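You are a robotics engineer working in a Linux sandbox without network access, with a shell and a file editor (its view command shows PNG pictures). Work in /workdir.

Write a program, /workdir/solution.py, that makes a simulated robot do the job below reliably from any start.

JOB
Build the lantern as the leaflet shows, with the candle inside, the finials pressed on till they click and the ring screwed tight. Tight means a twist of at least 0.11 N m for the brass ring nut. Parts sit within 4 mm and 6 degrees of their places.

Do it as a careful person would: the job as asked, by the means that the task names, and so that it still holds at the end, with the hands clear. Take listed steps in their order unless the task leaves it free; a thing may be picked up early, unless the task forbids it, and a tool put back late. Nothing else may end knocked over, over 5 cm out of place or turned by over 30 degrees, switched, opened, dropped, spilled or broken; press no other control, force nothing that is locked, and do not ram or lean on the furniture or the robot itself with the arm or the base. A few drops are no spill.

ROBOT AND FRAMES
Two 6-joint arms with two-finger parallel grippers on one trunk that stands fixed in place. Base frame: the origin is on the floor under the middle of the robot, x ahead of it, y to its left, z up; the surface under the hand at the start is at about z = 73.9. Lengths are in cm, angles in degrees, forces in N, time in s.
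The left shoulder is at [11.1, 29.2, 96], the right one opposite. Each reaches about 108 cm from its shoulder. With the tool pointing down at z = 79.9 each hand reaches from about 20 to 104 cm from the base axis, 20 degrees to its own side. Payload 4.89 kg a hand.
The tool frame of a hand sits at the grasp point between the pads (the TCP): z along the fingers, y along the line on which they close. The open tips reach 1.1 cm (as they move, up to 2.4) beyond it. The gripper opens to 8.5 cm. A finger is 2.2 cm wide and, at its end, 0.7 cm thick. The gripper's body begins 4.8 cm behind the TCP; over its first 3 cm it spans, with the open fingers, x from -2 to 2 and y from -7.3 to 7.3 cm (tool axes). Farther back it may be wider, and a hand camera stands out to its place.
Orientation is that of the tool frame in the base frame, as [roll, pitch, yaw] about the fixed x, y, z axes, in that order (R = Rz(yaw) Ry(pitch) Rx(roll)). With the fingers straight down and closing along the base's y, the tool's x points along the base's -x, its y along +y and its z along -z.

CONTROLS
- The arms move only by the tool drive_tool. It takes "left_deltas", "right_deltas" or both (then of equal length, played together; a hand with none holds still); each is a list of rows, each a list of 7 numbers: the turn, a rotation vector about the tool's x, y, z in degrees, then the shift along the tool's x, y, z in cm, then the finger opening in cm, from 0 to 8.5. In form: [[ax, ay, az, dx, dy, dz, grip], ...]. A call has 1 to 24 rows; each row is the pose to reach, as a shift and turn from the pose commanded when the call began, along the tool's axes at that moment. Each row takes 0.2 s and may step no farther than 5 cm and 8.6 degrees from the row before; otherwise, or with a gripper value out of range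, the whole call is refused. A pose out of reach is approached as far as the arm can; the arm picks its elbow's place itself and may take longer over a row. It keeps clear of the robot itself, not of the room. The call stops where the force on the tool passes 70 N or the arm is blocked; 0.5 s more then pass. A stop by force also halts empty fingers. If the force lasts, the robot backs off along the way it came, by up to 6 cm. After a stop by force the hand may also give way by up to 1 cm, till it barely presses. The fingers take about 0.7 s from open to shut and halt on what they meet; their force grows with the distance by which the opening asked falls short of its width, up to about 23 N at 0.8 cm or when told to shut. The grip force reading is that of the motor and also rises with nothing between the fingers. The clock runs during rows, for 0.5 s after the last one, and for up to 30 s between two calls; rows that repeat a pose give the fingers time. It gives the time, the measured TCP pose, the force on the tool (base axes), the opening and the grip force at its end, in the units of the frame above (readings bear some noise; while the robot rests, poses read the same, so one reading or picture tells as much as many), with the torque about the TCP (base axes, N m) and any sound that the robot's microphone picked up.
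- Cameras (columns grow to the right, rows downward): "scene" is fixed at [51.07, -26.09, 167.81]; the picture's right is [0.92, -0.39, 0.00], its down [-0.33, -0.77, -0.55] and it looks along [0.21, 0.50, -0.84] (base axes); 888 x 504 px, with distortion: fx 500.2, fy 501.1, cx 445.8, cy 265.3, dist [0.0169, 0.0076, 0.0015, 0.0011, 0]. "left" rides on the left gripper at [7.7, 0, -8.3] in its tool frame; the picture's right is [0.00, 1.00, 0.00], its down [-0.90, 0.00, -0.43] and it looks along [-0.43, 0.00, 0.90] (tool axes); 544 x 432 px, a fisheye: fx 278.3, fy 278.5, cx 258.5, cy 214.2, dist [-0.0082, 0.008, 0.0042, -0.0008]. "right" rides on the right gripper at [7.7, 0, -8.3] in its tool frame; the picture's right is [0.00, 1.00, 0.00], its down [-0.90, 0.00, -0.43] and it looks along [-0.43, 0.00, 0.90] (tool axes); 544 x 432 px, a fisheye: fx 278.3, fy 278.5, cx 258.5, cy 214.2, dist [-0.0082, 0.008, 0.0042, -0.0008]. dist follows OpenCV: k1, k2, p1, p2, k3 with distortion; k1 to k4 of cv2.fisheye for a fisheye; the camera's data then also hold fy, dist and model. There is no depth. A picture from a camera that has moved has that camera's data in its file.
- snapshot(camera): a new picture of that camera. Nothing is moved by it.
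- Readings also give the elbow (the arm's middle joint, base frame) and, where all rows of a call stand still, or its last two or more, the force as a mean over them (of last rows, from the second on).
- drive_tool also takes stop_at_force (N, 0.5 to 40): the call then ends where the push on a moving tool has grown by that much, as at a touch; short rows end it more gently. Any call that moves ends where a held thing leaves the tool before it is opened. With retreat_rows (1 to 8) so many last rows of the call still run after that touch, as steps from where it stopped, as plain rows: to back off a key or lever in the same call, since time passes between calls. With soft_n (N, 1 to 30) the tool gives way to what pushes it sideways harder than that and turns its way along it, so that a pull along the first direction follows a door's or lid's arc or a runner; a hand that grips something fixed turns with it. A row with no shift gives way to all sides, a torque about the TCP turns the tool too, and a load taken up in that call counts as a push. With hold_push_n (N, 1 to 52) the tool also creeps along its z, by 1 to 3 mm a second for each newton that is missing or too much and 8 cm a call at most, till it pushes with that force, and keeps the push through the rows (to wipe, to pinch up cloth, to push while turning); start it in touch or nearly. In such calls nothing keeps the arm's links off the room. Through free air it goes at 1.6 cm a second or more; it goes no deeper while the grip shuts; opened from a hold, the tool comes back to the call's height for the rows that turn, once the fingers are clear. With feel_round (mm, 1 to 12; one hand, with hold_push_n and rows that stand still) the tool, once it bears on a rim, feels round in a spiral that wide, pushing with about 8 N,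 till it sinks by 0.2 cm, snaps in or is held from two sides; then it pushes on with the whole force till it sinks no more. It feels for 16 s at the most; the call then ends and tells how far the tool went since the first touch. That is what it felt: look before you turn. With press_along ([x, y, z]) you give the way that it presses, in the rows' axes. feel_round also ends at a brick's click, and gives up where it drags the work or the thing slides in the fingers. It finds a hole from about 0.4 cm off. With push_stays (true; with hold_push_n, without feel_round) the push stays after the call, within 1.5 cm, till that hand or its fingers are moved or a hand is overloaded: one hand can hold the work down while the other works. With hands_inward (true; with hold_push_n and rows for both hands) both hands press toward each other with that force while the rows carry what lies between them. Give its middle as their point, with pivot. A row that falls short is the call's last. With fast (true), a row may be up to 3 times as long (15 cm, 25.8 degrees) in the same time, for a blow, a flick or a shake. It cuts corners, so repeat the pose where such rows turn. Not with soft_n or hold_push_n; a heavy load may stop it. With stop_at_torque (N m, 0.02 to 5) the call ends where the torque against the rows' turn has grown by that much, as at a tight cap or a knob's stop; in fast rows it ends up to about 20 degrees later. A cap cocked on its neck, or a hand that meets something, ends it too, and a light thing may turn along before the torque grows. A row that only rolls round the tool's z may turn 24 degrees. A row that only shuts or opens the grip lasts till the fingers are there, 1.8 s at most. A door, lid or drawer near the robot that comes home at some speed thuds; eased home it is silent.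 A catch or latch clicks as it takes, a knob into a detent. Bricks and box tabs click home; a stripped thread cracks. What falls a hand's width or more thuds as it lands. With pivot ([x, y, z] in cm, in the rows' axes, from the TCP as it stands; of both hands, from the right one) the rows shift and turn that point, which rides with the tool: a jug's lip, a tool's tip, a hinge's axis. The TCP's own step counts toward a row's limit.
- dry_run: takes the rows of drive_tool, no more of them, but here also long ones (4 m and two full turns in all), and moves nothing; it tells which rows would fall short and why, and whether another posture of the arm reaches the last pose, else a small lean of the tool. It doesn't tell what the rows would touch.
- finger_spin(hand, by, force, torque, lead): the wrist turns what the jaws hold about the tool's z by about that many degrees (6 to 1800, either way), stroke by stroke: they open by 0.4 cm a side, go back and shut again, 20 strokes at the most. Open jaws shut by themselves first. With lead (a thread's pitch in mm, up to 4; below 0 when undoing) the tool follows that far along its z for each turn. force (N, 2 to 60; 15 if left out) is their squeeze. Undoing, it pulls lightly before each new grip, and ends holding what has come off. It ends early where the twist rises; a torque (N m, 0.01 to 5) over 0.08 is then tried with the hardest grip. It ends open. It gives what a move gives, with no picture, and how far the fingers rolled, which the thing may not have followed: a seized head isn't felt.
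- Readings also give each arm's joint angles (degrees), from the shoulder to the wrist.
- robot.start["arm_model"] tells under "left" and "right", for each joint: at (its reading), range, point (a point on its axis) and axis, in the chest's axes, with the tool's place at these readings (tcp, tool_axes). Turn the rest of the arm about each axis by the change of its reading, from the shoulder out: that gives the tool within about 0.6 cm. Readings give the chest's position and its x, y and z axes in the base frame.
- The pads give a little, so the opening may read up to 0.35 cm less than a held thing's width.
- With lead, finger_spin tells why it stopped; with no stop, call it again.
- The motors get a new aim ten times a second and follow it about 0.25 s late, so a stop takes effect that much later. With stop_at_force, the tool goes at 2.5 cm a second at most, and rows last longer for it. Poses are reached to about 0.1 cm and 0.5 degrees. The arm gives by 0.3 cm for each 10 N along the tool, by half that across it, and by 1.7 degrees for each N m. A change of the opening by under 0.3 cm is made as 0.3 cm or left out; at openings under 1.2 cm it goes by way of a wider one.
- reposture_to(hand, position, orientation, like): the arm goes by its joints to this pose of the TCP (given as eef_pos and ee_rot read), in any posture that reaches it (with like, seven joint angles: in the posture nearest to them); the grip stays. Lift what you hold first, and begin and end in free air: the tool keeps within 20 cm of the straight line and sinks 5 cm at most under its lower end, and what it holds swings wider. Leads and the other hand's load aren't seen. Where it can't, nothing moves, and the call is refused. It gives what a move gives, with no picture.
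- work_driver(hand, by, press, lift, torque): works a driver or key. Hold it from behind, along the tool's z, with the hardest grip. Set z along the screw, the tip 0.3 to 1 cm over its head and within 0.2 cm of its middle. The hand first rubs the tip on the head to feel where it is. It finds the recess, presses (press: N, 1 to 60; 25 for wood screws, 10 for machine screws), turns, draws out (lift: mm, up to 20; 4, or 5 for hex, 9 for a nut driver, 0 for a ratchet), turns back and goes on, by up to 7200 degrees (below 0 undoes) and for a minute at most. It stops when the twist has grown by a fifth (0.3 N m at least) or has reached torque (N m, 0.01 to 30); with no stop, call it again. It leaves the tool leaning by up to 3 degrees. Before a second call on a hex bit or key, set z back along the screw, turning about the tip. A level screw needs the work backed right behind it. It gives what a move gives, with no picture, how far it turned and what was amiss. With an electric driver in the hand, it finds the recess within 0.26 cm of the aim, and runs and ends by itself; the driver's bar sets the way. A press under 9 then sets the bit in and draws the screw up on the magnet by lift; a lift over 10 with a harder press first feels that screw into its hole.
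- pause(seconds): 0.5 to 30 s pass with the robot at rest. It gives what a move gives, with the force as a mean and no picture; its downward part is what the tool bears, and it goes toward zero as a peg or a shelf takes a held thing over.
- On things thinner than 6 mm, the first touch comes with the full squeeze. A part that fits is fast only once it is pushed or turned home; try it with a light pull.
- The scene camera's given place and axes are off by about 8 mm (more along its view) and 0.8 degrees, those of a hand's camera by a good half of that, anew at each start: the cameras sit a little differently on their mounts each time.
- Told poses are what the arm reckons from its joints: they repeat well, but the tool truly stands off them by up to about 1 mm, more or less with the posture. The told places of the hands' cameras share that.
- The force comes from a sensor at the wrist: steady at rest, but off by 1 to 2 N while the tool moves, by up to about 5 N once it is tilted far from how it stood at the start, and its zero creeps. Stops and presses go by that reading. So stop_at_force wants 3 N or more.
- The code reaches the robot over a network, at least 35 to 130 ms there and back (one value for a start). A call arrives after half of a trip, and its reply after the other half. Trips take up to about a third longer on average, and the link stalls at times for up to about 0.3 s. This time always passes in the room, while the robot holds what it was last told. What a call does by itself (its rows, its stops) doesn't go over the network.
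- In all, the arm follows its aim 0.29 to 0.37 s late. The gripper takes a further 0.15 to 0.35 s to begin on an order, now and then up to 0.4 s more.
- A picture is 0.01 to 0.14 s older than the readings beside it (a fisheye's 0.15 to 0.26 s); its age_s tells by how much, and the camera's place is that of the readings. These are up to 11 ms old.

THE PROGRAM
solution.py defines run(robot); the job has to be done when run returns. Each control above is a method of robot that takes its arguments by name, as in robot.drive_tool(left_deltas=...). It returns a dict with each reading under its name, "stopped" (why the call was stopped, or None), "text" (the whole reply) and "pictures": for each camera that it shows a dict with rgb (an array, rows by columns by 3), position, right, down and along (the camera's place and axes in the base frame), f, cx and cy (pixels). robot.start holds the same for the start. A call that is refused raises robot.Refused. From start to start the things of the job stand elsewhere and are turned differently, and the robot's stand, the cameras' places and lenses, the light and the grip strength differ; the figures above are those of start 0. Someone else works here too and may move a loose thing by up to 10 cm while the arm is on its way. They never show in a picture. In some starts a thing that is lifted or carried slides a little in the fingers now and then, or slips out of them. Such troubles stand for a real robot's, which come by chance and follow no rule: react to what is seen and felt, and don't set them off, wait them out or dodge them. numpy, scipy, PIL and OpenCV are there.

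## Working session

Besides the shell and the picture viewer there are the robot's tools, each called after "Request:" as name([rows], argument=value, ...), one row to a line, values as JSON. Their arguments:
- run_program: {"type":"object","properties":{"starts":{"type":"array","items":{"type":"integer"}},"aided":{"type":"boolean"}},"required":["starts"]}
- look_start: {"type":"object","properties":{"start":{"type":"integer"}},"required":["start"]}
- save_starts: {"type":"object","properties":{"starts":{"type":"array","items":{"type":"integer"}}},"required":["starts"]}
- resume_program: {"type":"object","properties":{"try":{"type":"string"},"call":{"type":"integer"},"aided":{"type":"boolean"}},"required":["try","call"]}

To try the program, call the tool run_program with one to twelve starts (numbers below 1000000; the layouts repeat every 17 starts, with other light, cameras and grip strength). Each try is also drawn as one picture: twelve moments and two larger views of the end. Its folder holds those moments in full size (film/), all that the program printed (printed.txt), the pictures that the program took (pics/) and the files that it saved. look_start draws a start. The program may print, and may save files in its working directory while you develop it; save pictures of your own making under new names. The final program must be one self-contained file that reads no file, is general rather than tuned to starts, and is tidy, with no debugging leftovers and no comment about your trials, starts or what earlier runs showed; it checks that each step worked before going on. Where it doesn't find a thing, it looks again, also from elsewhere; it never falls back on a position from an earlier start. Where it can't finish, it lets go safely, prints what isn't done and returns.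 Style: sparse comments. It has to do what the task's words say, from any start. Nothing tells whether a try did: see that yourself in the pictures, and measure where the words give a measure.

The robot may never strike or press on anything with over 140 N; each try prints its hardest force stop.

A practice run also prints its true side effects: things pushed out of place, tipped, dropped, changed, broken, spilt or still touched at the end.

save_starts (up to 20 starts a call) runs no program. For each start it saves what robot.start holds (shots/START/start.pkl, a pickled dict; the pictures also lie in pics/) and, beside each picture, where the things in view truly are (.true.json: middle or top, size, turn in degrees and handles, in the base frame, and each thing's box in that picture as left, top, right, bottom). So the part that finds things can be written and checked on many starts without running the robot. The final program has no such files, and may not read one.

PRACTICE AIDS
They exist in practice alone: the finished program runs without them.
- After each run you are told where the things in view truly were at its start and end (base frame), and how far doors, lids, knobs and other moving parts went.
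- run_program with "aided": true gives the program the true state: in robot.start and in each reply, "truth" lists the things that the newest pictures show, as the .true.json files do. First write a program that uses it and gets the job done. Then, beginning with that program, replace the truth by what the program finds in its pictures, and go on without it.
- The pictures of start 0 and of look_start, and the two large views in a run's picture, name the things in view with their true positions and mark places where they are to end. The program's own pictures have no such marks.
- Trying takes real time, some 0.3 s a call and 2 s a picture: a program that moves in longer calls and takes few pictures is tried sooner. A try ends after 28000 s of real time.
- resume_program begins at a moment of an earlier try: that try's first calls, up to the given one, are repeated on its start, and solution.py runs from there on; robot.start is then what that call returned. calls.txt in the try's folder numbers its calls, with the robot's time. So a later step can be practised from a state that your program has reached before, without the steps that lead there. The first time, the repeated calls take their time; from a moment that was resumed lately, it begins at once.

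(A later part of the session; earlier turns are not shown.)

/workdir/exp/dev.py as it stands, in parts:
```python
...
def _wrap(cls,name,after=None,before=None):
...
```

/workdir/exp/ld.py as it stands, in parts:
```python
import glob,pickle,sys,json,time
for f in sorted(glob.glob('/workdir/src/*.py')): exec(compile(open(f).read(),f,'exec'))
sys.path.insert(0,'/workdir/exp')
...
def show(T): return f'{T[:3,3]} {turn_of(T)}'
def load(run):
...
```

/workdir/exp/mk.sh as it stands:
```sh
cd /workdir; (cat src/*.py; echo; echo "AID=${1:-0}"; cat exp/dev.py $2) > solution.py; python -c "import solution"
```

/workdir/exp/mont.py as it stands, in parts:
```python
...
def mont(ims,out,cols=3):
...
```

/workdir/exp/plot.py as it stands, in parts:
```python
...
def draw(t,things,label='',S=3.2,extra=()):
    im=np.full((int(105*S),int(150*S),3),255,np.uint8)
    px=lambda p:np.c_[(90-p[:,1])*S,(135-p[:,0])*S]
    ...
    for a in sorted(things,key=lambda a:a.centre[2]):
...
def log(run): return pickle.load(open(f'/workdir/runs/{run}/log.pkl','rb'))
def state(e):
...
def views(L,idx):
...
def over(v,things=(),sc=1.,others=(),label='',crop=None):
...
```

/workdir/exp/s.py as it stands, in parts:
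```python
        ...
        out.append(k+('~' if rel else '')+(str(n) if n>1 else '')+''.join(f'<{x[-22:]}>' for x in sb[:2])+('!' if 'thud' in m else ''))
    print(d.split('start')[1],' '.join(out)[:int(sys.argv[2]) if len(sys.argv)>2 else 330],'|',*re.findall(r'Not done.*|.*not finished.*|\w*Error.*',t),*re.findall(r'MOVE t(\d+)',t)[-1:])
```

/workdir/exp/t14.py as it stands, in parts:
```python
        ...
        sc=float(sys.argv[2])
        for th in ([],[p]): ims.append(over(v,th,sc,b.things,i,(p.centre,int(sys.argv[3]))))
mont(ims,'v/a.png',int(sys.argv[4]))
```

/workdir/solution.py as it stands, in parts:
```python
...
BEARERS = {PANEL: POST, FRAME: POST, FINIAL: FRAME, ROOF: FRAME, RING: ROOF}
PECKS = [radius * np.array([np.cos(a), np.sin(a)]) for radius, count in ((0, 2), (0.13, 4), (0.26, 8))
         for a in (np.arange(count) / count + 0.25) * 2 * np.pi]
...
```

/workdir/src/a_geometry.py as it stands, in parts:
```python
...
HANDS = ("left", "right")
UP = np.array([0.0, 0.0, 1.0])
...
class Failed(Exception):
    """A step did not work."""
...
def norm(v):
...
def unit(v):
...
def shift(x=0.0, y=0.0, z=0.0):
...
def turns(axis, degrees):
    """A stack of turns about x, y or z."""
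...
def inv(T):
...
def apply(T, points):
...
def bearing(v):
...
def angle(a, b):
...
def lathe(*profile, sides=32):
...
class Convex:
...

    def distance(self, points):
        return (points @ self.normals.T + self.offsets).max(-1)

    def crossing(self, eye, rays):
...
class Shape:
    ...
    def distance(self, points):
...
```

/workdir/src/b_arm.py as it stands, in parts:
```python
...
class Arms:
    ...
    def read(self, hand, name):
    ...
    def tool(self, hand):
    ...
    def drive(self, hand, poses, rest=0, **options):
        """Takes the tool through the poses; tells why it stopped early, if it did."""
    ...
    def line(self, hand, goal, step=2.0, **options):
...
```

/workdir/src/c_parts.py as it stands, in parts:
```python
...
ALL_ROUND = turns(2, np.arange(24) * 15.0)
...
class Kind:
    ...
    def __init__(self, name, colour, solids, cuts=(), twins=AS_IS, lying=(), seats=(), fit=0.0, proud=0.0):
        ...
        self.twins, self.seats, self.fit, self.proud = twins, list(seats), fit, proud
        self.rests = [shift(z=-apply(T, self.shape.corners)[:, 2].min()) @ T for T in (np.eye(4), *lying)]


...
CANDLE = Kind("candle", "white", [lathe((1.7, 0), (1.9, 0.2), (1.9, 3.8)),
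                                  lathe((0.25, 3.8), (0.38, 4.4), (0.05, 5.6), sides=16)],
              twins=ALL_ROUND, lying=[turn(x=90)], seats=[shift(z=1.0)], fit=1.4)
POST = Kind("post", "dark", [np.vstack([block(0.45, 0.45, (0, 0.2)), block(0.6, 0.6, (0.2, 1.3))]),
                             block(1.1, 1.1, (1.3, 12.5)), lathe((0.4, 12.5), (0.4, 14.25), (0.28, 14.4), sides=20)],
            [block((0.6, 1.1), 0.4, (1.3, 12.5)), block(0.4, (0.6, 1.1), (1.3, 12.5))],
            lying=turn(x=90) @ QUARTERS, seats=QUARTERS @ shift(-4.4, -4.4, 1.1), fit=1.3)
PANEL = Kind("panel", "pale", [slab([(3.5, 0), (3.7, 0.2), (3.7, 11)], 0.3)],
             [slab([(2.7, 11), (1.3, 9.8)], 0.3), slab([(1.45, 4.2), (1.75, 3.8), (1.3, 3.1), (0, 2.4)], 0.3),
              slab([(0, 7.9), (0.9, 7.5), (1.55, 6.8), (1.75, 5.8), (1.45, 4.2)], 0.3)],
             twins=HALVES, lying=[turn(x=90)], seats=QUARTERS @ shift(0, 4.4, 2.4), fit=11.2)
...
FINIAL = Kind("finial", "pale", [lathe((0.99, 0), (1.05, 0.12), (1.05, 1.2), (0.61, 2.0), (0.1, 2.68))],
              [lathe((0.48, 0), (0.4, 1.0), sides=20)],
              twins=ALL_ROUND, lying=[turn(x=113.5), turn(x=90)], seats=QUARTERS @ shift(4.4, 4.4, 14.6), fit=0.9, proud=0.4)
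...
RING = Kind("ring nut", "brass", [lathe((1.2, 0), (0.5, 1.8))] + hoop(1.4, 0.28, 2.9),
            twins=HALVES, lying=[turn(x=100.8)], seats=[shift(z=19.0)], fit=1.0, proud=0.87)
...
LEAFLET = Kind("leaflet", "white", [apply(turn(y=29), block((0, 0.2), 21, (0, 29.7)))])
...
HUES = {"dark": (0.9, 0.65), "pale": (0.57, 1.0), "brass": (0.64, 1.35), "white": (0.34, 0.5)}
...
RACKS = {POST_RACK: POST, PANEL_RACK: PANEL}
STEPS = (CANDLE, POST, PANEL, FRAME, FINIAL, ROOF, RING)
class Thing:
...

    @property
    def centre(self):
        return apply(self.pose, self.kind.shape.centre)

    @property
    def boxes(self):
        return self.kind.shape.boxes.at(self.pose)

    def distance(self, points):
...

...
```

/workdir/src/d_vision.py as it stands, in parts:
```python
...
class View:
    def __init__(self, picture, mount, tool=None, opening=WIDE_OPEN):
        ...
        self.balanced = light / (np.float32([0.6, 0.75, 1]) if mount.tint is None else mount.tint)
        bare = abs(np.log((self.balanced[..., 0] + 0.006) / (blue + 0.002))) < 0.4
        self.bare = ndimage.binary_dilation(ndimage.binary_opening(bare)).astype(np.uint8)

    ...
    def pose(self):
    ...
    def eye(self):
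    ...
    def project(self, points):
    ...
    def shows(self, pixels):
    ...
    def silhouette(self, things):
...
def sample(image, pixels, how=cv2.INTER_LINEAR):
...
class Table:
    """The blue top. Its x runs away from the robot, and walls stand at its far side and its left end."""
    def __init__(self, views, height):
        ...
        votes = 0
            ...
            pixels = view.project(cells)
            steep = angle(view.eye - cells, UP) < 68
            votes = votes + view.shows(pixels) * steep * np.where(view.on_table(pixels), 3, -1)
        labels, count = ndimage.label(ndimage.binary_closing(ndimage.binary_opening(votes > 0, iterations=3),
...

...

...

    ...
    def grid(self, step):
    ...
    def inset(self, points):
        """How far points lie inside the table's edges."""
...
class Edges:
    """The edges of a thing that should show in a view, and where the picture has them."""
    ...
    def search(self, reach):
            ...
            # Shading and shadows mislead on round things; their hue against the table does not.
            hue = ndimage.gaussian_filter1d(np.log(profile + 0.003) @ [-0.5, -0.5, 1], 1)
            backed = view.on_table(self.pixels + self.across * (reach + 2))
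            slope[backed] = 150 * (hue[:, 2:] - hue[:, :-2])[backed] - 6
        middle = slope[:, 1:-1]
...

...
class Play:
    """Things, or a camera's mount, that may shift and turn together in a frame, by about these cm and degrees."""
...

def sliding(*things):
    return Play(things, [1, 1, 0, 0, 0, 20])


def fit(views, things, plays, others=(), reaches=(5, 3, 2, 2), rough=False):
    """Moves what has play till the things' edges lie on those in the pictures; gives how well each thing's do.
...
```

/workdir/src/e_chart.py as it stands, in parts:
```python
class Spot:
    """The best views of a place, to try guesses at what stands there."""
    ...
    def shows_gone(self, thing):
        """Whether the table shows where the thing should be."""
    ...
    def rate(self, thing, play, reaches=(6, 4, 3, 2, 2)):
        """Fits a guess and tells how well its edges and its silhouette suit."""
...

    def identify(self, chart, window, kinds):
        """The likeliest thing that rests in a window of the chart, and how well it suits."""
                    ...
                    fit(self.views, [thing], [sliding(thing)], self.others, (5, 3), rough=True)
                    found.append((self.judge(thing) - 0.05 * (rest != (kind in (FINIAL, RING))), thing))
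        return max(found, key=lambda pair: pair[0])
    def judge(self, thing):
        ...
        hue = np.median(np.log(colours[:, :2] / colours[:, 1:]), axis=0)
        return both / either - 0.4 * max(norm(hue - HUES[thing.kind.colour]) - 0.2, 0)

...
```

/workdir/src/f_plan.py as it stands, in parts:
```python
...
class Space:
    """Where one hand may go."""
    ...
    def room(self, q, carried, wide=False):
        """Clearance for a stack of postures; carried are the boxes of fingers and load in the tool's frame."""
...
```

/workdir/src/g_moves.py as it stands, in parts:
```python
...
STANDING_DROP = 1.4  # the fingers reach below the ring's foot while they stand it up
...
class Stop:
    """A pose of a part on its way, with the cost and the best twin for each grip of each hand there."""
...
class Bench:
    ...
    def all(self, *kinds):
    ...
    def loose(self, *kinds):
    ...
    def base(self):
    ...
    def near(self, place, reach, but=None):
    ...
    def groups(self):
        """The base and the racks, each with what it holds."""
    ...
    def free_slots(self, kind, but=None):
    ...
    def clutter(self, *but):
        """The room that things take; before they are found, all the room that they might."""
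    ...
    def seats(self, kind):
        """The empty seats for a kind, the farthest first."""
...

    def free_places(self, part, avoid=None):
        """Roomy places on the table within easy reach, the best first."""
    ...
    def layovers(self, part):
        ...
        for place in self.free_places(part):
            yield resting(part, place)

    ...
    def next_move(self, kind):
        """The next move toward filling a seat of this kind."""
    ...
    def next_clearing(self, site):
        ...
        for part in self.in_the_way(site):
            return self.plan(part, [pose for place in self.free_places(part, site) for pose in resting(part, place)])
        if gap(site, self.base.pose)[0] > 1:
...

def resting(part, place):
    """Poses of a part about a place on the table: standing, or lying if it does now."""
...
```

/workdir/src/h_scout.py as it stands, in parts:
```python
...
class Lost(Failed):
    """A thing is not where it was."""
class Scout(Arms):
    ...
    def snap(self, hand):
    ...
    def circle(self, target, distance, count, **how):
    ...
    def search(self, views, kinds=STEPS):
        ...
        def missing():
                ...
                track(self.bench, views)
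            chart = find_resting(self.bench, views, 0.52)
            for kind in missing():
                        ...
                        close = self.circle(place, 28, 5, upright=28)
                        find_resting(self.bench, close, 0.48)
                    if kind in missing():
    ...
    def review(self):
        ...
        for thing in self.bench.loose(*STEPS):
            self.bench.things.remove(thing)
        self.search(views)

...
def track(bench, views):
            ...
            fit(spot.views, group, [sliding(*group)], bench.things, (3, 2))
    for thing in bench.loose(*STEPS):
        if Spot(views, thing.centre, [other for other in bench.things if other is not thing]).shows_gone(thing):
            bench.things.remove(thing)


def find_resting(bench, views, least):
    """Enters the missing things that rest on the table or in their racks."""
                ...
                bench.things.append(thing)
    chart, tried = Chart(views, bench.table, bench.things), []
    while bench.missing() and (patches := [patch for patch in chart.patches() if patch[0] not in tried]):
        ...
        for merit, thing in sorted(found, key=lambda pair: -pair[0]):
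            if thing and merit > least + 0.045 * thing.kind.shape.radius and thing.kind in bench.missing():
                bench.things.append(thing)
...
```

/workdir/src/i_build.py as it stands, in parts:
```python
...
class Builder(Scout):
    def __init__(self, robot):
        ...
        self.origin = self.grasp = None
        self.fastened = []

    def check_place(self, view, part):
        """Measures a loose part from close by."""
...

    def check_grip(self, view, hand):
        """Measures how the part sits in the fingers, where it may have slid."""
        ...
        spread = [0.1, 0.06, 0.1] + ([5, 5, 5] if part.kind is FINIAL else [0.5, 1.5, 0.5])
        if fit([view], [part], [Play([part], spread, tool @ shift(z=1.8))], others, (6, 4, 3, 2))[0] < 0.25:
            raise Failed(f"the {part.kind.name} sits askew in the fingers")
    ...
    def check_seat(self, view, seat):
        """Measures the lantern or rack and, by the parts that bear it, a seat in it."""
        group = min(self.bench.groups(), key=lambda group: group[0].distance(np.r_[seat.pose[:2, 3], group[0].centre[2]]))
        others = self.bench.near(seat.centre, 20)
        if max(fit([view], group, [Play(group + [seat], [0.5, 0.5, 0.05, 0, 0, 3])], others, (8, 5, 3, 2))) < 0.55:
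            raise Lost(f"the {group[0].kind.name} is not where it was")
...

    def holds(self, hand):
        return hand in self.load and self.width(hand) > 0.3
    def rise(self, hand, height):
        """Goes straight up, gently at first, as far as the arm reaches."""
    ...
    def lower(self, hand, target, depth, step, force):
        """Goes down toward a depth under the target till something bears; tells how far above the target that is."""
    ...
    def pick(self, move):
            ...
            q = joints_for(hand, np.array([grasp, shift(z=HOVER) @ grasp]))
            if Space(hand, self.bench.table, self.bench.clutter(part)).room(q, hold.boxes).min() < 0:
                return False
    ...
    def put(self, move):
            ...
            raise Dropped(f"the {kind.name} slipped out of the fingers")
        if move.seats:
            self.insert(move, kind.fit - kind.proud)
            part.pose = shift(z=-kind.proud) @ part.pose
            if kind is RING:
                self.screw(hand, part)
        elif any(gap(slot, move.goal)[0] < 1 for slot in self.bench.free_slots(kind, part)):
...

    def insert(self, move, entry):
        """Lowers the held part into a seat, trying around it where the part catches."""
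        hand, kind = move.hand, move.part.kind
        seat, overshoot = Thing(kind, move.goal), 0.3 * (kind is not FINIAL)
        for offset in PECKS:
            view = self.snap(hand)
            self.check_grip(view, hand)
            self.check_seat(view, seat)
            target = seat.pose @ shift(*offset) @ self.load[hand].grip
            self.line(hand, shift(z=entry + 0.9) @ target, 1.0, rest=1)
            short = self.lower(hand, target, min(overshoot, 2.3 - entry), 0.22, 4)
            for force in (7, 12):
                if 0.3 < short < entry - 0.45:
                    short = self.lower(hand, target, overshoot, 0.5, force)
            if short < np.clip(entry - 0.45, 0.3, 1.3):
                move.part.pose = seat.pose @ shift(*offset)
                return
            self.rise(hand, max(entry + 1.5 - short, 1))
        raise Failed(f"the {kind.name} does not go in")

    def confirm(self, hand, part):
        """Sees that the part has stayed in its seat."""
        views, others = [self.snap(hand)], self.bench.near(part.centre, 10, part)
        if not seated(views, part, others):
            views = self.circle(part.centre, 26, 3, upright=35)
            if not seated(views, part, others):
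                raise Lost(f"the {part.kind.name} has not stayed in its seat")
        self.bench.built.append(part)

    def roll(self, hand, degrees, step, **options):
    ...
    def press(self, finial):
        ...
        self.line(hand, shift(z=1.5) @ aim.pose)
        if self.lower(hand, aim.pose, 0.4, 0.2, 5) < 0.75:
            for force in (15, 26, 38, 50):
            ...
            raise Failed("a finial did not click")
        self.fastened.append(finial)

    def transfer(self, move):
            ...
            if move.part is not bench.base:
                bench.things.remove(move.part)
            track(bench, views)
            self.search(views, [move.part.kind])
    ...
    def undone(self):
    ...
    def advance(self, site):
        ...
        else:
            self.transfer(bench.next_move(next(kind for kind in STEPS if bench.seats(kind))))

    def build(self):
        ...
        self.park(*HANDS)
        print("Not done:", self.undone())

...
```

View /workdir/v/a.png

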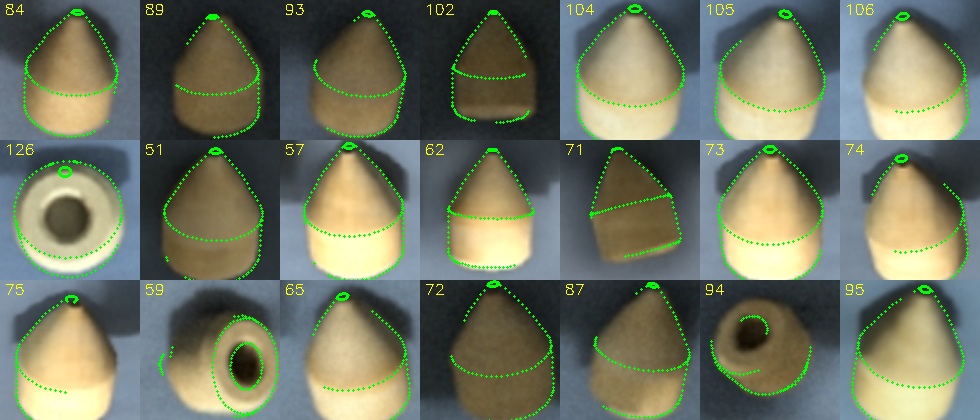

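```bash
cd /workdir && cat > exp/ed.py <<'E'
import glob
def rep(a,b):
    hits=[(p,open(p).read()) for p in sorted(glob.glob('/workdir/src/*.py'))]
    hits=[(p,s) for p,s in hits if a in s]
    assert len(hits)==1 and hits[0][1].count(a)==1,(len(hits),a)
    open(hits[0][0],'w').write(hits[0][1].replace(a,b))
def span(a,z,b):
    """replace from a up to (not including) z"""
    hits=[(p,open(p).read()) for p in sorted(glob.glob('/workdir/src/*.py'))]
    hits=[(p,s) for p,s in hits if a in s]
    assert len(hits)==1 and hits[0][1].count(a)==1,(len(hits),a)
    p,s=hits[0];i=s.index(a);j=s.index(z,i+len(a)) if z else len(s)
    open(p,'w').write(s[:i]+b+s[j:])
E
python - <<'E'
exec(open('/workdir/exp/ed.py').read())
span('    def check_place(self, view, part):','    def check_grip','''    def check_group(self, view, group):
        """Measures the lantern or a rack with all that it holds."""
        play, others = Play(group, [0.5, 0.5, 0.05, 0, 0, 3]), self.bench.near(group[0].centre, 20)
        if max(fit([view], [thing for thing in group if thing in others], [play], others, (8, 5, 3, 2))) < 0.5:
            raise Lost(f"the {group[0].kind.name} is not where it was")

    def check_place(self, view, part):
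        """Measures a loose part from close by."""
        spot = Spot([view], part.centre, self.bench.near(part.centre, 15, part))
        racks = [group for group in self.bench.groups() if part in group[1:]]
        if racks:
            self.check_group(view, racks[0])
            fit([view], [part], [Play([part], [0.15, 0.15, 0, 0.5, 0.5, 4], part.pose)], spot.others)
            merit = 1
        else:
            place = shift(*part.centre[:2], self.bench.table.height)
            rivals = [pose for rest in range(3) for pose in resting(FINIAL, rest, place)] if part.kind is FINIAL else []
            guesses = [Thing(part.kind, pose) for pose in [part.pose] + rivals]
            merits = [spot.settle(guess) - 0.06 * (guess is not guesses[0]) for guess in guesses]
            merit, part.pose = max(merits), guesses[np.argmax(merits)].pose
        if merit < 0.35 or spot.shows_gone(part):
            raise Lost(f"the {part.kind.name} is not where it was")

''')
rep("(6, 4, 3, 2))[0] < 0.25:","(6, 4, 3, 2))[0] < 0.1:")
span('        others = self.bench.near(seat.centre, 20)\n','    def holds','''        self.check_group(view, group + [seat])
        bearers = [part for part in group if part.kind is BEARERS.get(seat.kind) and norm((part.centre - seat.centre)[:2]) < 7]
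        if bearers:
            fit([view], bearers, [Play(bearers + [seat], [0.07, 0.07, 0, 0, 0, 0.7])], self.bench.near(seat.centre, 20), (3, 2))

    def feel_grip(self, view, hand, seat):
        """A picture leaves open how far off a held finial is; setting its rim on the pin tells."""
        move = self.load[hand]
        sight, target = unit(move.part.centre - view.eye), seat @ move.grip @ shift(y=0.65)
        self.line(hand, shift(z=1.0) @ target, 1.0, rest=1)
        early = self.lower(hand, target, 0.7, 0.22, 4)
        if early > -0.6:
            slide = -early * np.r_[sight[:2] * sight[2] / (sight[2] ** 2 + 0.05), 1]
            self.load[hand] = move._replace(grip=move.grip @ shift(*-slide @ target[:3, :3]))

''')
span('    def insert(self, move, entry):','    def confirm','''    def insert(self, move, entry):
        """Lowers the held part into a seat, trying around it where the part catches."""
        hand, kind = move.hand, move.part.kind
        seat, overshoot = Thing(kind, move.goal), 0.1 if kind is FINIAL else 0.3
        inside = max(entry - 0.45, 0.25)
        for offset in PECKS:
            view = self.snap(hand)
            self.check_grip(view, hand)
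            self.check_seat(view, seat)
            if kind is FINIAL:
                self.feel_grip(view, hand, shift(z=entry) @ seat.pose)
            aim, grip = seat.pose @ shift(*offset), self.load[hand].grip
            threading = kind is PANEL and move.seats
            self.line(hand, aim @ shift(z=entry + 0.9 + threading) @ grip, 1.0, rest=1)
            if threading and self.drive(hand, aim @ shift(z=entry) @ THREADING @ grip, stop_at_force=4):
                self.rise(hand, 2.5)
                continue
            short = self.lower(hand, aim @ grip, overshoot, 0.5 if threading else 0.22, 4)
            for force in (7, 12):
                if 0.25 < short < inside:
                    short = self.lower(hand, aim @ grip, overshoot, 0.5, force)
            if short < min(inside, 0.9):
                move.part.pose = aim
                return
            self.rise(hand, max(entry + 1.5 - short, 1))
        raise Failed(f"the {kind.name} does not go in")

''')
rep('''            if Space(hand, self.bench.table, self.bench.clutter(part)).room(q, hold.boxes).min() < 0:''',
'''            if swing > 40 or Space(hand, self.bench.table, self.bench.clutter(part)).room(q, hold.boxes).min() < 0:''')
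rep('''def sliding(*things):
    return Play(things, [1, 1, 0, 0, 0, 20])''','''def sliding(*things):
    return Play(things, [1, 1, 0, 0, 0, 0 if things[0].kind.twins is ALL_ROUND and things[0].pose[2, 2] > 0.99 else 20])''')
rep('''    def identify(self, chart''','''    def settle(self, thing):
        fit(self.views, [thing], [sliding(thing)], self.others, (10, 8, 5, 4), rough=True)
        return self.rate(thing, sliding(thing), (5, 4, 3, 2))

    def identify(self, chart''')
rep('''        return both / either - 0.4 * max(norm(hue - HUES[thing.kind.colour]) - 0.2, 0)''',
'''        return both / either - 0.4 * max(norm(hue - HUES[thing.kind.colour]) - 0.2, 0) + self.bore_sign(thing)

    def bore_sign(self, thing):
        """How much darker than its rim a finial's bore is, where it should show."""
        probes, total, weights = apply(thing.pose, lathe((0.15, 0), (0.75, 0), sides=8)), 0, 0.5
        for view in self.views if thing.kind is FINIAL else ():
            pixels = view.project(probes)
            bore, rim = np.median(np.log(sample(view.balanced, pixels)[:, 0] + 0.003).reshape(2, -1), axis=1)
            weight = view.shows(pixels).all() * np.clip((angle(view.eye - thing.centre, thing.pose[:3, 2]) - 110) / 20, 0, 1)
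            total, weights = total + weight * np.clip(rim - bore - 0.4, -0.4, 0.6), weights + weight
        return 0.6 * total / weights''')
span('def resting(part, place):','','''def resting(kind, rest, place):
    """Poses in which a thing rests about a place on the table."""
    yaws = np.arange(0, 360 if rest else 360 / len(kind.twins), 45.0 if rest or kind is RING else 30.0)
    return list(place @ turns(2, yaws) @ shift(*-apply(kind.rests[rest], kind.shape.centre)[:2]) @ kind.rests[rest])


def set_down(part, place):
    """Poses in which a part may be put down: standing, or lying if it does now."""
    kind = part.kind
    poses = [] if kind in RACKS.values() else resting(kind, 0, place @ shift(z=STANDING_DROP * (kind is RING)))
    for rest in range(1, len(kind.rests) if part.pose[2, 2] < 0.8 else 0):
        if rest == 1 or kind is POST:
            poses += resting(kind, rest, place)
    return poses
''')
rep('yield resting(part, place)','yield set_down(part, place)')
rep('for pose in resting(part, place)])','for pose in set_down(part, place)])')
E
cat exp/ld.py | head -20; sed -i 's/for th in (\[\],\[p\])/for th in ([p],)/' exp/t14.py
python exp/t14.py "025_start3:89,102,104,126 025_start4:51,71,83,85 025_start6:59,72,94,104 025_start1:52,30" 1.8 70 7
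```

```text
import glob,pickle,sys,json,time
for f in sorted(glob.glob('/workdir/src/*.py')): exec(compile(open(f).read(),f,'exec'))
sys.path.insert(0,'/workdir/exp')
from mont import mont
np.set_printoptions(precision=2,suppress=True,linewidth=200)
def show(T): return f'{T[:3,3]} {turn_of(T)}'
def load(run):
    L=pickle.load(open(f'/workdir/runs/{run}/log.pkl','rb'));mt={h:Mount() for h in HANDS}
    V=[]
    for e in L:
        if e['hand'] in HANDS: v=View(e['pic'],mt[e['hand']],e['T'],e['grip']);v.tag=e['tag'];v.hand=e['hand'];V.append(v)
    TR={(t['name'],round(t['centre'][0]),round(t['centre'][1])):t for e in L for t in e.get('truth') or []}
    return V,mt,list(TR.values())
def truez(TR): return np.mean([t['centre'][2]-t['size'][2]/2 for t in TR if t['name'] in('lantern base','top frame')])
89 0.57 [-0.15 -0.31 -0.02] -70 -71 -0.4
102 0.65 [0.16 0.26 0.12] 93 64 -0.0
104 0.92 [-0.23  0.21  0.  ] 136 133 -0.4
126 0.7 [ 0.1  -0.11  0.  ] -58 -64 0.13
51 0.64 [ 0.09 -0.24  0.  ] -58 -59 -0.4
71 0.74 [-0.01  0.35  0.  ] 82 97 -0.4
83 0.7 [ 0.1   0.04 -0.  ] 145 145 -0.19
85 0.4 [-0.    0.24 -0.  ] 0 -179 1.0
59 0.72 [-0.33 -0.58 -0.02] 74 -148 -0.4
72 0.62 [-0.25 -0.32  0.  ] -104 -95 -0.4
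94 0.66 [ 0.15 -0.15  0.  ] -16 -17 -0.4
104 0.56 [ 0.25  0.07 -0.  ] 0 48 1.0
52 0.26 [-0.01 -0.   -0.03] -146 -133 1.0
30 0.9 [ 0.03 -0.03 -0.  ] -97 -126 1.0
```

View /workdir/v/a.png

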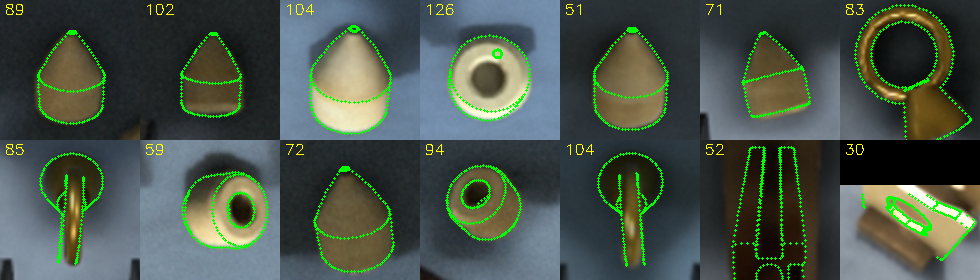

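```bash
cd /workdir && cat > exp/t21.py <<'E'
exec(open('/workdir/exp/plot.py').read())
ims=[]
for run,i in (('025_start3',126),('025_start3',102)):
    L=log(run);v,=views(L,[i])
    b=state(L[i]);p=min(b.loose(*STEPS),key=lambda t:t.distance(v.tool[:3,3]-6*UP))
    sp=Spot([v],p.centre,b.near(p.centre,15,p));print(angle(v.eye-p.centre,UP),bearing(v.eye-p.centre),p.centre,b.table.height)
    R=[]
    for P in [p.pose]+[x for k in range(3) for x in resting(FINIAL,k,shift(*p.centre[:2],b.table.height))]:
        t=Thing(FINIAL,P);m=sp.settle(t);R.append((m,t,P))
    for m,t,P in sorted(R,key=lambda r:-r[0])[:4]:
        print(round(m,2),round(sp.bore_sign(t),2),round(bearing(P[:3,2])),round(bearing(t.pose[:3,2])),t.pose[2,2].round(1),t.centre)
        ims.append(over(v,[t],1.8,b.things,i,(p.centre,70)))
    v.picture['rgb']=v.picture['rgb']*(1-v.bare[...,None]);ims.append(over(v,[],1.8,b.things,i,(p.centre,70)))
mont(ims,'v/a.png',5)
E
python exp/t21.py
```

```text
64.70281983143188 -56.92801615972822 [ 69.16 -13.65  74.75] 73.69155921953738
0.78 0.24 135 131 -0.4 [ 68.68 -13.05  74.6 ]
0.78 0.24 90 116 -0.4 [ 68.99 -13.05  74.6 ]
0.78 0.24 135 121 -0.0 [ 68.65 -12.71  74.74]
0.77 0.0 -58 -64 0.1 [ 69.26 -13.76  74.75]
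16.02367409116598 63.2501949351997 [97.32 49.59 74.62] 73.69155921953738
0.62 0.0 90 64 -0.0 [97.48 49.86 74.74]
0.59 0.0 45 65 0.0 [97.47 49.86 74.74]
0.54 0.0 90 68 -0.4 [97.32 49.61 74.6 ]
0.54 0.0 45 68 -0.4 [97.32 49.62 74.6 ]
```

View /workdir/v/a.png

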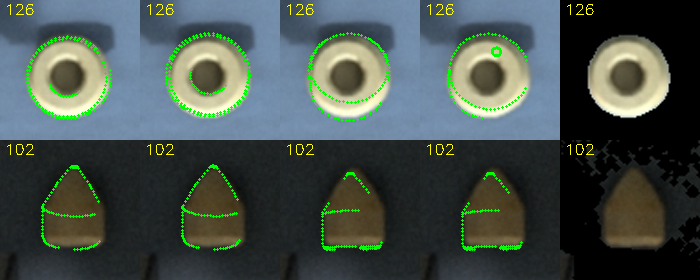

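```bash
cd /workdir && cat > exp/t22.py <<'E'
exec(open('/workdir/exp/plot.py').read())
# hue of true table pixels and of thing pixels against brightness, in close views
for s in range(1,7):
    L=log(f'025_start{s}');idx=[i for i,e in enumerate(L[:110]) if e['tag']=='pick'];A=[];B=[]
    for i,v in zip(idx,views(L,idx)):
        b=state(L[i]);near=[t for t in b.things if t.kind is not LEAFLET]
        sil=v.silhouette([t for t in near if norm(t.centre-v.eye)<45 and (t.centre-v.eye)@v.pose[:3,2]>5])
        g=b.table.grid(.5)[:,:3,3];g=g[(b.table.inset(g)>2)&(norm(g-v.eye)<30)];px=v.project(g)
        ok=v.shows(px)&(sample(cv2.dilate(sil,np.ones((25,25))),px,0)==0)
        A.append(sample(v.balanced,px[ok]));B.append(v.balanced[(cv2.erode(sil,np.ones((15,15)))&v.open_area)>0][::5])
    for n,X,q in (('table',np.vstack(A),(50,90)),('thing',np.vstack(B),(5,50))):
        h=np.log((X[:,0]+.003)/(X[:,2]+.003));print(s,n,*[f'{lo}:{np.percentile(h[m],q)}' for lo,hi in((0,.015),(.015,.03),(.03,.06),(.06,.15),(.15,2)) if (m:=(X[:,0]>lo)&(X[:,0]<hi)).sum()>30])
E
python exp/t22.py
```

```text
1 table 0:[0.16 0.19] 0.015:[0.16 0.2 ] 0.03:[0.13 0.16] 0.06:[0.11 0.14] 0.15:[0.09 0.15]
1 thing 0:[0.56 1.25] 0.015:[1.37 1.69] 0.03:[1.5  1.92] 0.06:[1.26 1.76] 0.15:[0.96 1.44]
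2 table 0:[0.13 0.23] 0.015:[0.02 0.14] 0.03:[-0.08  0.03] 0.06:[-0.07  0.04] 0.15:[0.03 0.12]
2 thing 0:[0.53 1.3 ] 0.015:[0.99 1.67] 0.03:[1.22 1.77] 0.06:[1.24 1.71] 0.15:[1.02 1.67]
3 table 0:[0.11 0.28] 0.015:[0.04 0.16] 0.03:[-0.02  0.09] 0.06:[-0.03  0.06] 0.15:[0.03 0.22]
3 thing 0:[0.29 0.86] 0.015:[0.89 1.48] 0.03:[1.11 1.65] 0.06:[1.18 1.66] 0.15:[1.08 1.69]
4 table 0:[0.19 0.58] 0.015:[0.03 0.22] 0.03:[-0.06  0.05] 0.06:[-0.07  0.1 ] 0.15:[0.01 0.1 ]
4 thing 0:[0.36 0.98] 0.015:[0.51 1.49] 0.03:[1.02 1.61] 0.06:[1.14 1.54] 0.15:[0.9 1.6]
5 table 0:[0.11 0.21] 0.015:[0.04 0.13] 0.03:[-0.12  0.09] 0.06:[-0.14  0.09] 0.15:[0.03 0.11]
5 thing 0:[0.1  0.94] 0.015:[1.   1.61] 0.03:[0.12 1.7 ] 0.06:[0.77 1.52] 0.15:[0.79 1.57]
6 table 0:[0.2  1.13] 0.015:[0.02 0.14] 0.03:[-0.06  0.05] 0.06:[-0.05  0.04] 0.15:[-0.02  0.07]
6 thing 0:[0.18 0.87] 0.015:[0.63 1.51] 0.03:[0.94 1.54] 0.06:[1.13 1.64] 0.15:[0.68 1.6 ]
```

```bash
cd /workdir && python - <<'E'
exec(open('/workdir/exp/ed.py').read())
rep("[..., 0] + 0.006) / (blue + 0.002)","[..., 0] + 0.003) / (blue + 0.002)")
rep("return 0.6 * total / weights","return total / weights")
rep('''            steep = angle(view.eye - cells, UP) < 68
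            votes = votes + view.shows(pixels) * steep * np.where''','''            plain = (angle(view.eye - cells, UP) < 68) & (sample(view.balanced, pixels)[..., 0] > 0.015)
            votes = votes + view.shows(pixels) * plain * np.where''')
E
python exp/t14.py "025_start3:89,102,104,126 025_start4:51,71,83,85 025_start6:59,72,94,104" 1.8 70 7 | head -4
cat > exp/t23.py <<'E'
exec(open('/workdir/exp/plot.py').read())
for s in range(1,7):
    L=log(f'025_start{s}');t=Table(views(L,range(16)),L[20]['table'][0][2,3]);print(t.pose[:2,3]-L[20]['table'][0][:2,3],t.half,L[20]['table'][1],round(bearing(t.pose[:3,0]),1))
E
python exp/t23.py; grep -E "^site|SEARCHED" runs/025_start1/printed.txt | head -7; cat exp/t8.py
```

```text
89 0.46 [-0.06 -0.42  0.  ] -70 -68 -0.4
102 0.53 [0.26 0.23 0.12] 93 70 0.0
104 0.91 [-0.23  0.21  0.  ] 136 133 -0.4
126 0.61 [-0.18  0.61 -0.15] -58 116 -0.4
[-0.01  0.02] [30.29 55.01] [30.45 55.04] -37.5
[0.01 0.03] [30.07 55.09] [30.03 55.06] -7.5
[0.02 0.01] [30.11 55.12] [30.09 55.1 ] 1.0
[0.   0.02] [30.02 55.1 ] [30.01 55.07] -3.5
[-0.28  0.05] [30.18 55.05] [30. 55.] 0.2
[ 0.01 -0.01] [30.16 55.21] [30.13 55.18] 9.0
SEARCHED 107.4 28 missing []
site [ 78. -45.] 159
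site [ 64. -85.] 158
site [ 64. -85.] 160
site [ 52. -81.] 172
site [ 74. -19.] 179
SEARCHED 222.5 46 missing []
exec(open('/workdir/exp/plot.py').read())
old=Bench.rehearse
def reh(s,site): c=old(s,site);print(f'[{site[0,3]:.0f},{site[1,3]:.0f} {wrap(bearing(site[:3,0]),90):.0f}: {c:.0f}]',end='');return c
Bench.rehearse=reh
def d(m): return f"{m.part.kind.name[:4]} {m.hand[0]} {m.cost:.0f} {angle((m.part.pose@m.twin@m.grip)[:3,2],-UP):.0f}/{angle((m.goal@m.grip)[:3,2],-UP):.0f}{'' if m.seats else '*'};"
ims=[]
for s in eval(sys.argv[1]):
    t,things=world(s);things=[a for a in things if a.kind is LEAFLET or apply(inv(t.pose),a.centre)[0]<19]
    b=Bench(t,things);print('START',s,end=' ');t0=time.time();site=b.best_site();print(f' {time.time()-t0:.0f}s')
    ims.append(draw(t,things,s,extra=[Thing(BASE,site)]))
    try:
        while m:=b.next_clearing(site): print(d(m),end=' ');m.part.pose=m.goal
        for k in STEPS:
            while b.seats(k):
                m=b.next_move(k);print(d(m),end=' ');m.part.pose=m.goal
                if m.seats: b.built.append(m.part);m.part.pose=shift(z=-k.proud)@m.goal
    except Failed as e: print('FAIL',e)
    print(f' {time.time()-t0:.0f}s',flush=True)
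mont(ims,sys.argv[2],3)
```

```bash
cd /workdir && cat > exp/t24.py <<'E'
exec(open('/workdir/exp/plot.py').read())
ims=[]
for item in sys.argv[1].split():
  run,idx=item.split(':');L=log(run)
  for i in map(int,idx.split(',')):
    v,=views(L,[i])
    b=state(L[i]);p=min(b.loose(*STEPS),key=lambda t:t.distance(v.tool[:3,3]-6*UP))
    B=Builder.__new__(Builder);B.bench=b;B.check_place(v,p)
    v.picture['rgb']=np.clip(v.picture['rgb']*2.2,0,255).astype(np.uint8)
    sc=4;im=cv2.resize(v.picture['rgb'],None,fx=sc,fy=sc,interpolation=cv2.INTER_CUBIC)
    e=Edges(v,p,b.things).search(4)
    for q,a,m,w in zip(e.pixels,e.across,e.miss,e.weight):
        cv2.circle(im,tuple(((q+.5)*sc).astype(int)),1,(0,255,0),-1)
        if w>0: cv2.circle(im,tuple(((q+a*m+.5)*sc).astype(int)),1,(255,0,0) if w>.15 else (0,0,255),-1)
    c=(v.project(p.centre)*sc).astype(int);ims.append(im[c[1]-130:c[1]+130,c[0]-110:c[0]+110])
mont(ims,'v/a.png',4)
E
python exp/t24.py "025_start3:89,102 025_start4:51 025_start6:72"
```

```text
(no output)
```

View /workdir/v/a.png

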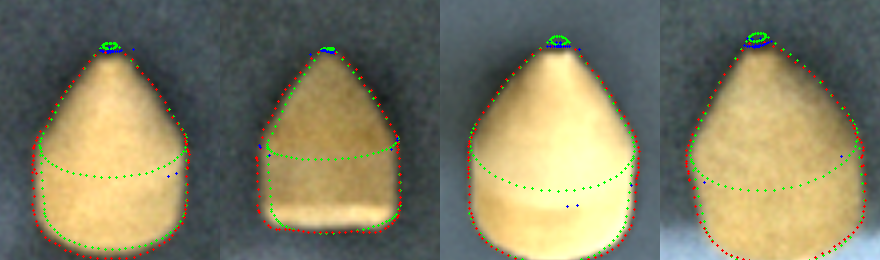

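```bash
cd /workdir && python - <<'E'
exec(open('/workdir/exp/ed.py').read())
rep('''            hue = ndimage.gaussian_filter1d(np.log(profile + 0.003) @ [-0.5, -0.5, 1], 1)''',
'''            glare = np.maximum(profile @ [0.25, 0, -0.25], 0).max(1)[:, None, None]
            hue = ndimage.gaussian_filter1d(np.log(profile + glare + 0.003) @ [-0.5, -0.5, 1], 1)''')
rep("slope[backed] = 150 * (","slope[backed] = 190 * (")
E
python exp/t14.py "025_start3:84,89,93,102,104,105,106,126 025_start4:51,57,62,71,73,74,75,83,84,85 025_start6:59,65,72,87,94,95,103,104" 1.8 70 7 | cut -d' ' -f1,2,3- | tr '\n' ';'; python exp/t24.py "025_start3:89,102 025_start4:51 025_start6:72"
```

```text
84 0.75 [-0.16  0.36 -0.  ] 122 113 -0.4;89 0.76 [-0.07 -0.29  0.  ] -70 -71 -0.4;93 0.77 [-0.16 -0.28  0.  ] -79 -88 -0.4;102 0.77 [0.22 0.26 0.12] 93 68 0.0;104 0.91 [-0.2   0.16 -0.  ] 136 134 -0.4;105 0.88 [-0.05  0.08 -0.  ] 141 133 -0.4;106 0.8 [-0.01  0.09 -0.  ] 125 130 -0.4;126 0.76 [-0.5   0.65 -0.15] -58 130 -0.4;51 0.73 [ 0.14 -0.22  0.  ] -58 -59 -0.4;57 0.79 [-0.34  0.24 -0.  ] 155 156 -0.4;62 0.93 [0.19 0.08 0.  ] 19 17 -0.4;71 0.79 [-0.   0.3  0. ] 82 97 -0.4;73 0.77 [-0.42  0.06 -0.  ] 176 173 -0.4;74 0.64 [-0.08  0.07 -0.  ] 167 174 -0.4;75 0.71 [ 0.17 -0.11 -0.02] -178 178 -0.4;83 0.59 [ 0.08  0.13 -0.  ] 145 144 -0.19;84 0.49 [-0.2   0.01 -0.  ] -138 -140 -0.19;85 0.46 [-0.06  0.25 -0.  ] 0 -128 1.0;59 0.75 [-0.33 -0.55 -0.02] 74 -148 -0.4;65 0.89 [-0.11  0.12 -0.  ] 148 157 -0.4;72 0.71 [-0.24 -0.23  0.  ] -104 -97 -0.4;87 0.86 [-0.42 -0.01  0.  ] -136 -148 -0.4;94 0.78 [ 0.19 -0.1   0.  ] -16 -14 -0.4;95 0.82 [-0.13 -0.18 -0.  ] -126 -135 -0.4;103 0.56 [ 0.08  0.2  -0.  ] -131 -133 -0.19;104 0.63 [ 0.23  0.08 -0.  ] 0 -68 1.0;
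```

View /workdir/v/a.png

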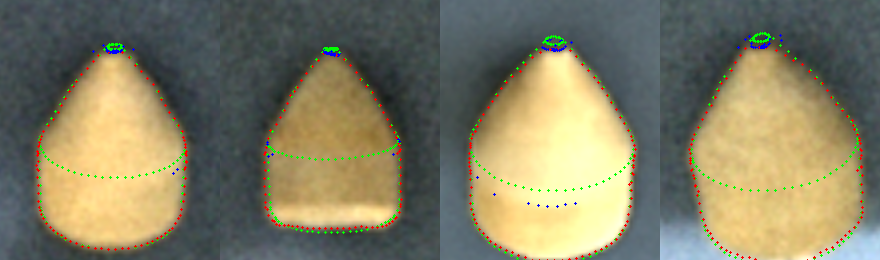

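```bash
cd /workdir && python - <<'E'
exec(open('/workdir/exp/ed.py').read())
rep("- 0.06 * (guess is not guesses[0]) for guess in guesses]","- 0.06 * (guess is not guesses[0]) - 0.08 * (guess.pose[2, 2] > -0.2)\n                      for guess in guesses]")
E
cat > exp/t25.py <<'E'
exec(open('/workdir/exp/plot.py').read())
L=log('025_start1');ims=[]
for i in (28,47):
    b=state(L[i]);c,=b.all(CANDLE);print(apply(inv(b.table.pose),c.centre),c.pose[:3,2],b.table.half)
    sp=[Space(h,b.table,b.clutter(c)) for h in HANDS];s=Stop(sp,CANDLE,c.pose);g=Stop(sp,CANDLE,b.base.pose@CANDLE.seats[0],True)
    n=len(s.costs)//2;print(s.costs[:n].min(),s.costs[n:].min(),g.costs[:n].min(),g.costs[n:].min())
    ims.append(draw(b.table,b.things,i,S=2.4))
mont(ims,'v/a.png',2)
E
sed -i 's/im=np.full((int(105\*S),int(150\*S),3)/im=np.full((int(105*S),int(200*S),3)/' exp/plot.py; python exp/t25.py
```

```text
[-8.99 48.78  1.9 ] [ 0.94  0.34 -0.  ] [30.45 55.04]
inf inf inf 0.588572271963751
[-9.43 47.96  2.8 ] [ 0. -0.  1.] [30.45 55.04]
1.731596007287008 1.03364489441726 inf 0.5885722068141841
```

View /workdir/v/a.png

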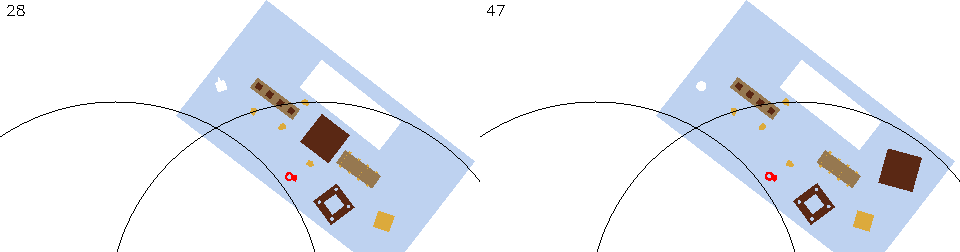

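```bash
cd /workdir && grep -h -E "at_forc5 |push_n(15|26|38|50) " runs/025_start[346]/printed.txt | cut -c1-100 | head -30; grep -h seated runs/025_start[346]/printed.txt | awk '{print $3,$4,$NF}' | tr '\n' ';' | sed 's/True//g'
```

```text
   c314 at_forc5 STOP d[ 0.03 -0.    0.55] z93.57 F[-0. -0.  1.] M0.01 w0.0 
   c315 push_n15  d[ 0.04  0.   -0.14] z93.43 F[-1.  0. 13.] M0.0 w0.0 snap
   c334 at_forc5 STOP d[ 0.01 -0.05  0.54] z93.56 F[-0.  0.  1.] M0.01 w0.0 
   c335 push_n15  d[ 0.04  0.04 -0.15] z93.41 F[-1. -1. 14.] M0.01 w0.0 snap
   c375 at_forc5 STOP d[ 0.03 -0.05  0.51] z93.59 F[-0. -0.  1.] M0.0 w0.0 
   c376 push_n15  d[-0.01  0.04 -0.09] z93.50 F[-0.  0. 15.] M0.01 w0.0 
   c377 push_n26  d[ 0.08 -0.04 -0.09] z93.41 F[-2.  0. 25.] M0.01 w0.0 snap
   c223 at_forc5 STOP d[0.06 0.03 0.57] z93.07 F[-0.  0.  2.] M0.0 w0.0 
   c224 push_n15  d[ 0.    0.03 -0.15] z92.92 F[-0.  1. 14.] M0.0 w0.0 snap
   c245 at_forc5 STOP d[-0.01 -0.01  0.58] z93.06 F[0. 0. 1.] M0.01 w0.0 
   c246 push_n15  d[ 0.11 -0.01 -0.15] z92.91 F[-1.  1. 15.] M0.02 w0.0 snap
   c280 at_forc5 STOP d[-0.01 -0.    0.55] z93.08 F[-0.  0.  1.] M0.01 w0.0 
   c281 push_n15  d[ 0.08 -0.01 -0.15] z92.93 F[-1.  0. 15.] M0.01 w0.0 snap
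   c321 at_forc5 STOP d[-0.04 -0.02  0.56] z93.08 F[-0.  0.  1.] M0.01 w0.0 
   c322 push_n15  d[ 0.09 -0.04 -0.16] z92.92 F[-1.  0. 13.] M0.02 w0.0 snap
   c270 at_forc5 STOP d[0.01 0.04 0.56] z93.57 F[0. 1. 2.] M0.01 w0.0 
   c271 push_n15  d[ 0.07 -0.03 -0.07] z93.50 F[-0.  2. 14.] M0.0 w0.0 
   c272 push_n26  d[-0.02  0.01 -0.11] z93.39 F[-1.  1. 26.] M0.0 w0.0 snap
   c336 at_forc5  d[0.05 0.01 0.04] z93.04 F[-0.  0.  2.] M0.0 w0.0 
   c337 push_n15  d[ 0.05 -0.02 -0.04] z93.00 F[ 1.  2. 16.] M0.0 w0.0 
   c338 push_n26  d[ 0.06  0.02 -0.13] z92.87 F[ 1.  2. 26.] M0.0 w0.0 snap
   c364 at_forc5 STOP d[-0.02 -0.02  0.55] z93.57 F[-0.  1.  2.] M0.01 w0.0 
   c365 push_n15  d[ 0.04  0.03 -0.6 ] z92.97 F[-3.  3. 12.] M0.0 w0.0 snap
   c397 at_forc5 STOP d[0.01 0.06 0.59] z93.57 F[-0.  1.  2.] M0.02 w0.0 
   c398 push_n15  d[ 0.04  0.04 -0.09] z93.48 F[-0.  1. 14.] M0.01 w0.0 
   c399 push_n26  d[ 0.    0.01 -0.12] z93.36 F[-2.  1. 26.] M-0.01 w0.0 snap
 [0.92] 0.3; [0.65] 0.3; [0.49] 0.2; [0.54] 0.2; [0.64] 0.5; [0.94] 0.2; [0.86] 0.2; [0.93] 0.4; [0.93] 0.3; [0.74] 0.6; [0.74] 0.1; [0.88] 0.1; [0.91] 0.0;False [0.32] 0.0;[0.11] [-0.15 0.1; [0.97] 0.3; [0.62] 0.5; [0.78] 0.5; [0.61] 0.7; [0.84] 0.6; [0.94] 0.7; [0.9] 0.2; [0.88] 0.5; [0.91] 0.2; [0.81] 0.5; [0.7] 0.1; [0.51] 0.1;False [0.] 0.0;[0.77] [-0.04 0.1; [0.84] 0.1; [0.81] 0.4; [0.92] 0.4; [0.82] 0.6; [0.62] 0.1; [0.67] 0.5; [0.86] 0.3; [0.9] 0.4; [0.9] 0.5; [0.86] 0.6; [0.96] 0.2; [0.79] 0.1; [0.71] 0.0; [0.72] 0.1;False [0.25] 0.0;[0.88] [-0.02 0.1; [0.75] 0.1; [0.83] 0.2; [0.61] 1.4;
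```

```bash
cd /workdir && python - <<'E'
exec(open('/workdir/exp/ed.py').read())
rep('''        self.rests = [shift(z=-apply(T, self.shape.corners)[:, 2].min()) @ T for T in (np.eye(4), *lying)]
''','''        self.rests = [shift(z=-apply(T, self.shape.corners)[:, 2].min()) @ T for T in (np.eye(4), *lying)]
''')
rep('''    def distance(self, points):
        return self.kind.shape.distance(apply(inv(self.pose), points))
''','''    @property
    def upset(self):
        """Whether it rests otherwise than such things do when laid out."""
        return abs(self.pose[2, 2] - self.kind.rests[self.kind in (FINIAL, RING)][2, 2]) > 0.2

    def distance(self, points):
        return self.kind.shape.distance(apply(inv(self.pose), points))
''')
rep("- 0.05 * (rest != (kind in (FINIAL, RING))), thing))","- 0.05 * thing.upset, thing))")
rep("- 0.08 * (guess.pose[2, 2] > -0.2)\n                      for guess in guesses]","- 0.08 * guess.upset for guess in guesses]")
rep("if merit < 0.35 or spot","if merit < 0.3 or spot")
span('def find_resting(bench, views, least):','    chart, tried =','''def find_resting(bench, views, close):
    """Enters the missing things that rest on the table, in their racks or in their seats."""
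    for kind in bench.missing():
        seats = [bench.base.pose @ seat for seat in bench.seats(kind) if kind is bench.step()]
        for count, slot in enumerate(seats + bench.free_slots(kind)):
            thing = Thing(kind, slot)
            merit = Spot(views, thing.centre, bench.things).rate(thing, Play([thing], [0.2, 0.2, 0, 2, 2, 3], slot), (3, 2))
            if merit > 0.55 and kind in bench.missing():
                bench.things.append(thing)
                if count < len(seats):
                    thing.pose = slot
                    bench.built.append(thing)
''')
rep('''            if thing and merit > least + 0.045 * thing.kind.shape.radius and thing.kind in bench.missing():''',
'''            likely = thing and merit > (0.48 if close else 0.52 + thing.upset) + 0.045 * thing.kind.shape.radius
            if likely and thing.kind in bench.missing():''')
rep("find_resting(self.bench, views, 0.52)","find_resting(self.bench, views, close=False)")
rep("find_resting(self.bench, close, 0.48)","find_resting(self.bench, close, close=True)")
rep('''    def free_places(self''','''    def step(self):
        """The kind of part that is due."""
        return next((kind for kind in STEPS if self.seats(kind)), None)

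    def strike(self, thing):
        self.things, self.built = ([other for other in things if other is not thing] for things in (self.things, self.built))

    def free_places(self''')
rep('''    for thing in bench.loose(*STEPS):
        if Spot(views, thing.centre, [other for other in bench.things if other is not thing]).shows_gone(thing):
            bench.things.remove(thing)''','''    for thing in bench.all(*STEPS):
        if Spot(views, thing.centre, [other for other in bench.things if other is not thing]).shows_gone(thing):
            bench.strike(thing)''')
rep("            self.bench.things.remove(thing)\n","            self.bench.strike(thing)\n")
rep("                bench.things.remove(move.part)\n","                bench.strike(move.part)\n")
rep("bench.next_move(next(kind for kind in STEPS if bench.seats(kind)))","bench.next_move(bench.step())")
rep('''        if move.seats:
            self.confirm(hand, part)
''','''        if move.seats:
            if part not in self.fastened:
                self.confirm(hand, part)
            self.bench.built.append(part)
''')
rep('''has not stayed in its seat")
        self.bench.built.append(part)
''','''has not stayed in its seat")
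''')
span('''        if self.lower(hand, aim.pose, 0.4, 0.2, 5) < 0.75:''','''        self.fastened.append(finial)''','''        level = self.lower(hand, aim.pose, 0, 0.2, 5)
        for force in (15, 26, 38, 50) if level < 0.9 else ():
            if "snap" not in self.heard:
                self.drive(hand, [self.tool(hand)], rest=5, hold_push_n=force)
        borne = abs(self.tool(hand)[2, 3] - aim.pose[2, 3] - 0.3) < 0.25
        self.rise(hand, 3)
        if "snap" not in self.heard and not (borne and finial in self.pressed):
            self.pressed.append(finial)
            raise Failed("a finial did not click")
''')
rep("        self.fastened = []\n","        self.fastened, self.pressed = [], []\n")
rep('''        print("Not done:", self.undone())''','''        if self.undone():
            print("Not done:", ", ".join(self.undone()))''')
E
cat >> exp/dev.py <<'E'
_wrap(Builder,'feel_grip',lambda s,r,c,v,h,g:print('  felt',s.tool(h)[:3,:3]@(inv(s.load[h].grip)@c)[:3,3]),lambda s,v,h,g:s.load[h].grip)
_wrap(Builder,'build',lambda s,r,c:print('FINISHED',s.undone(),s.reply['time_s']))
E
sed -i "s/Not done.\*|/FINISHED.*|/" exp/s.py; sh exp/mk.sh 0
```

```text
(no output)
```

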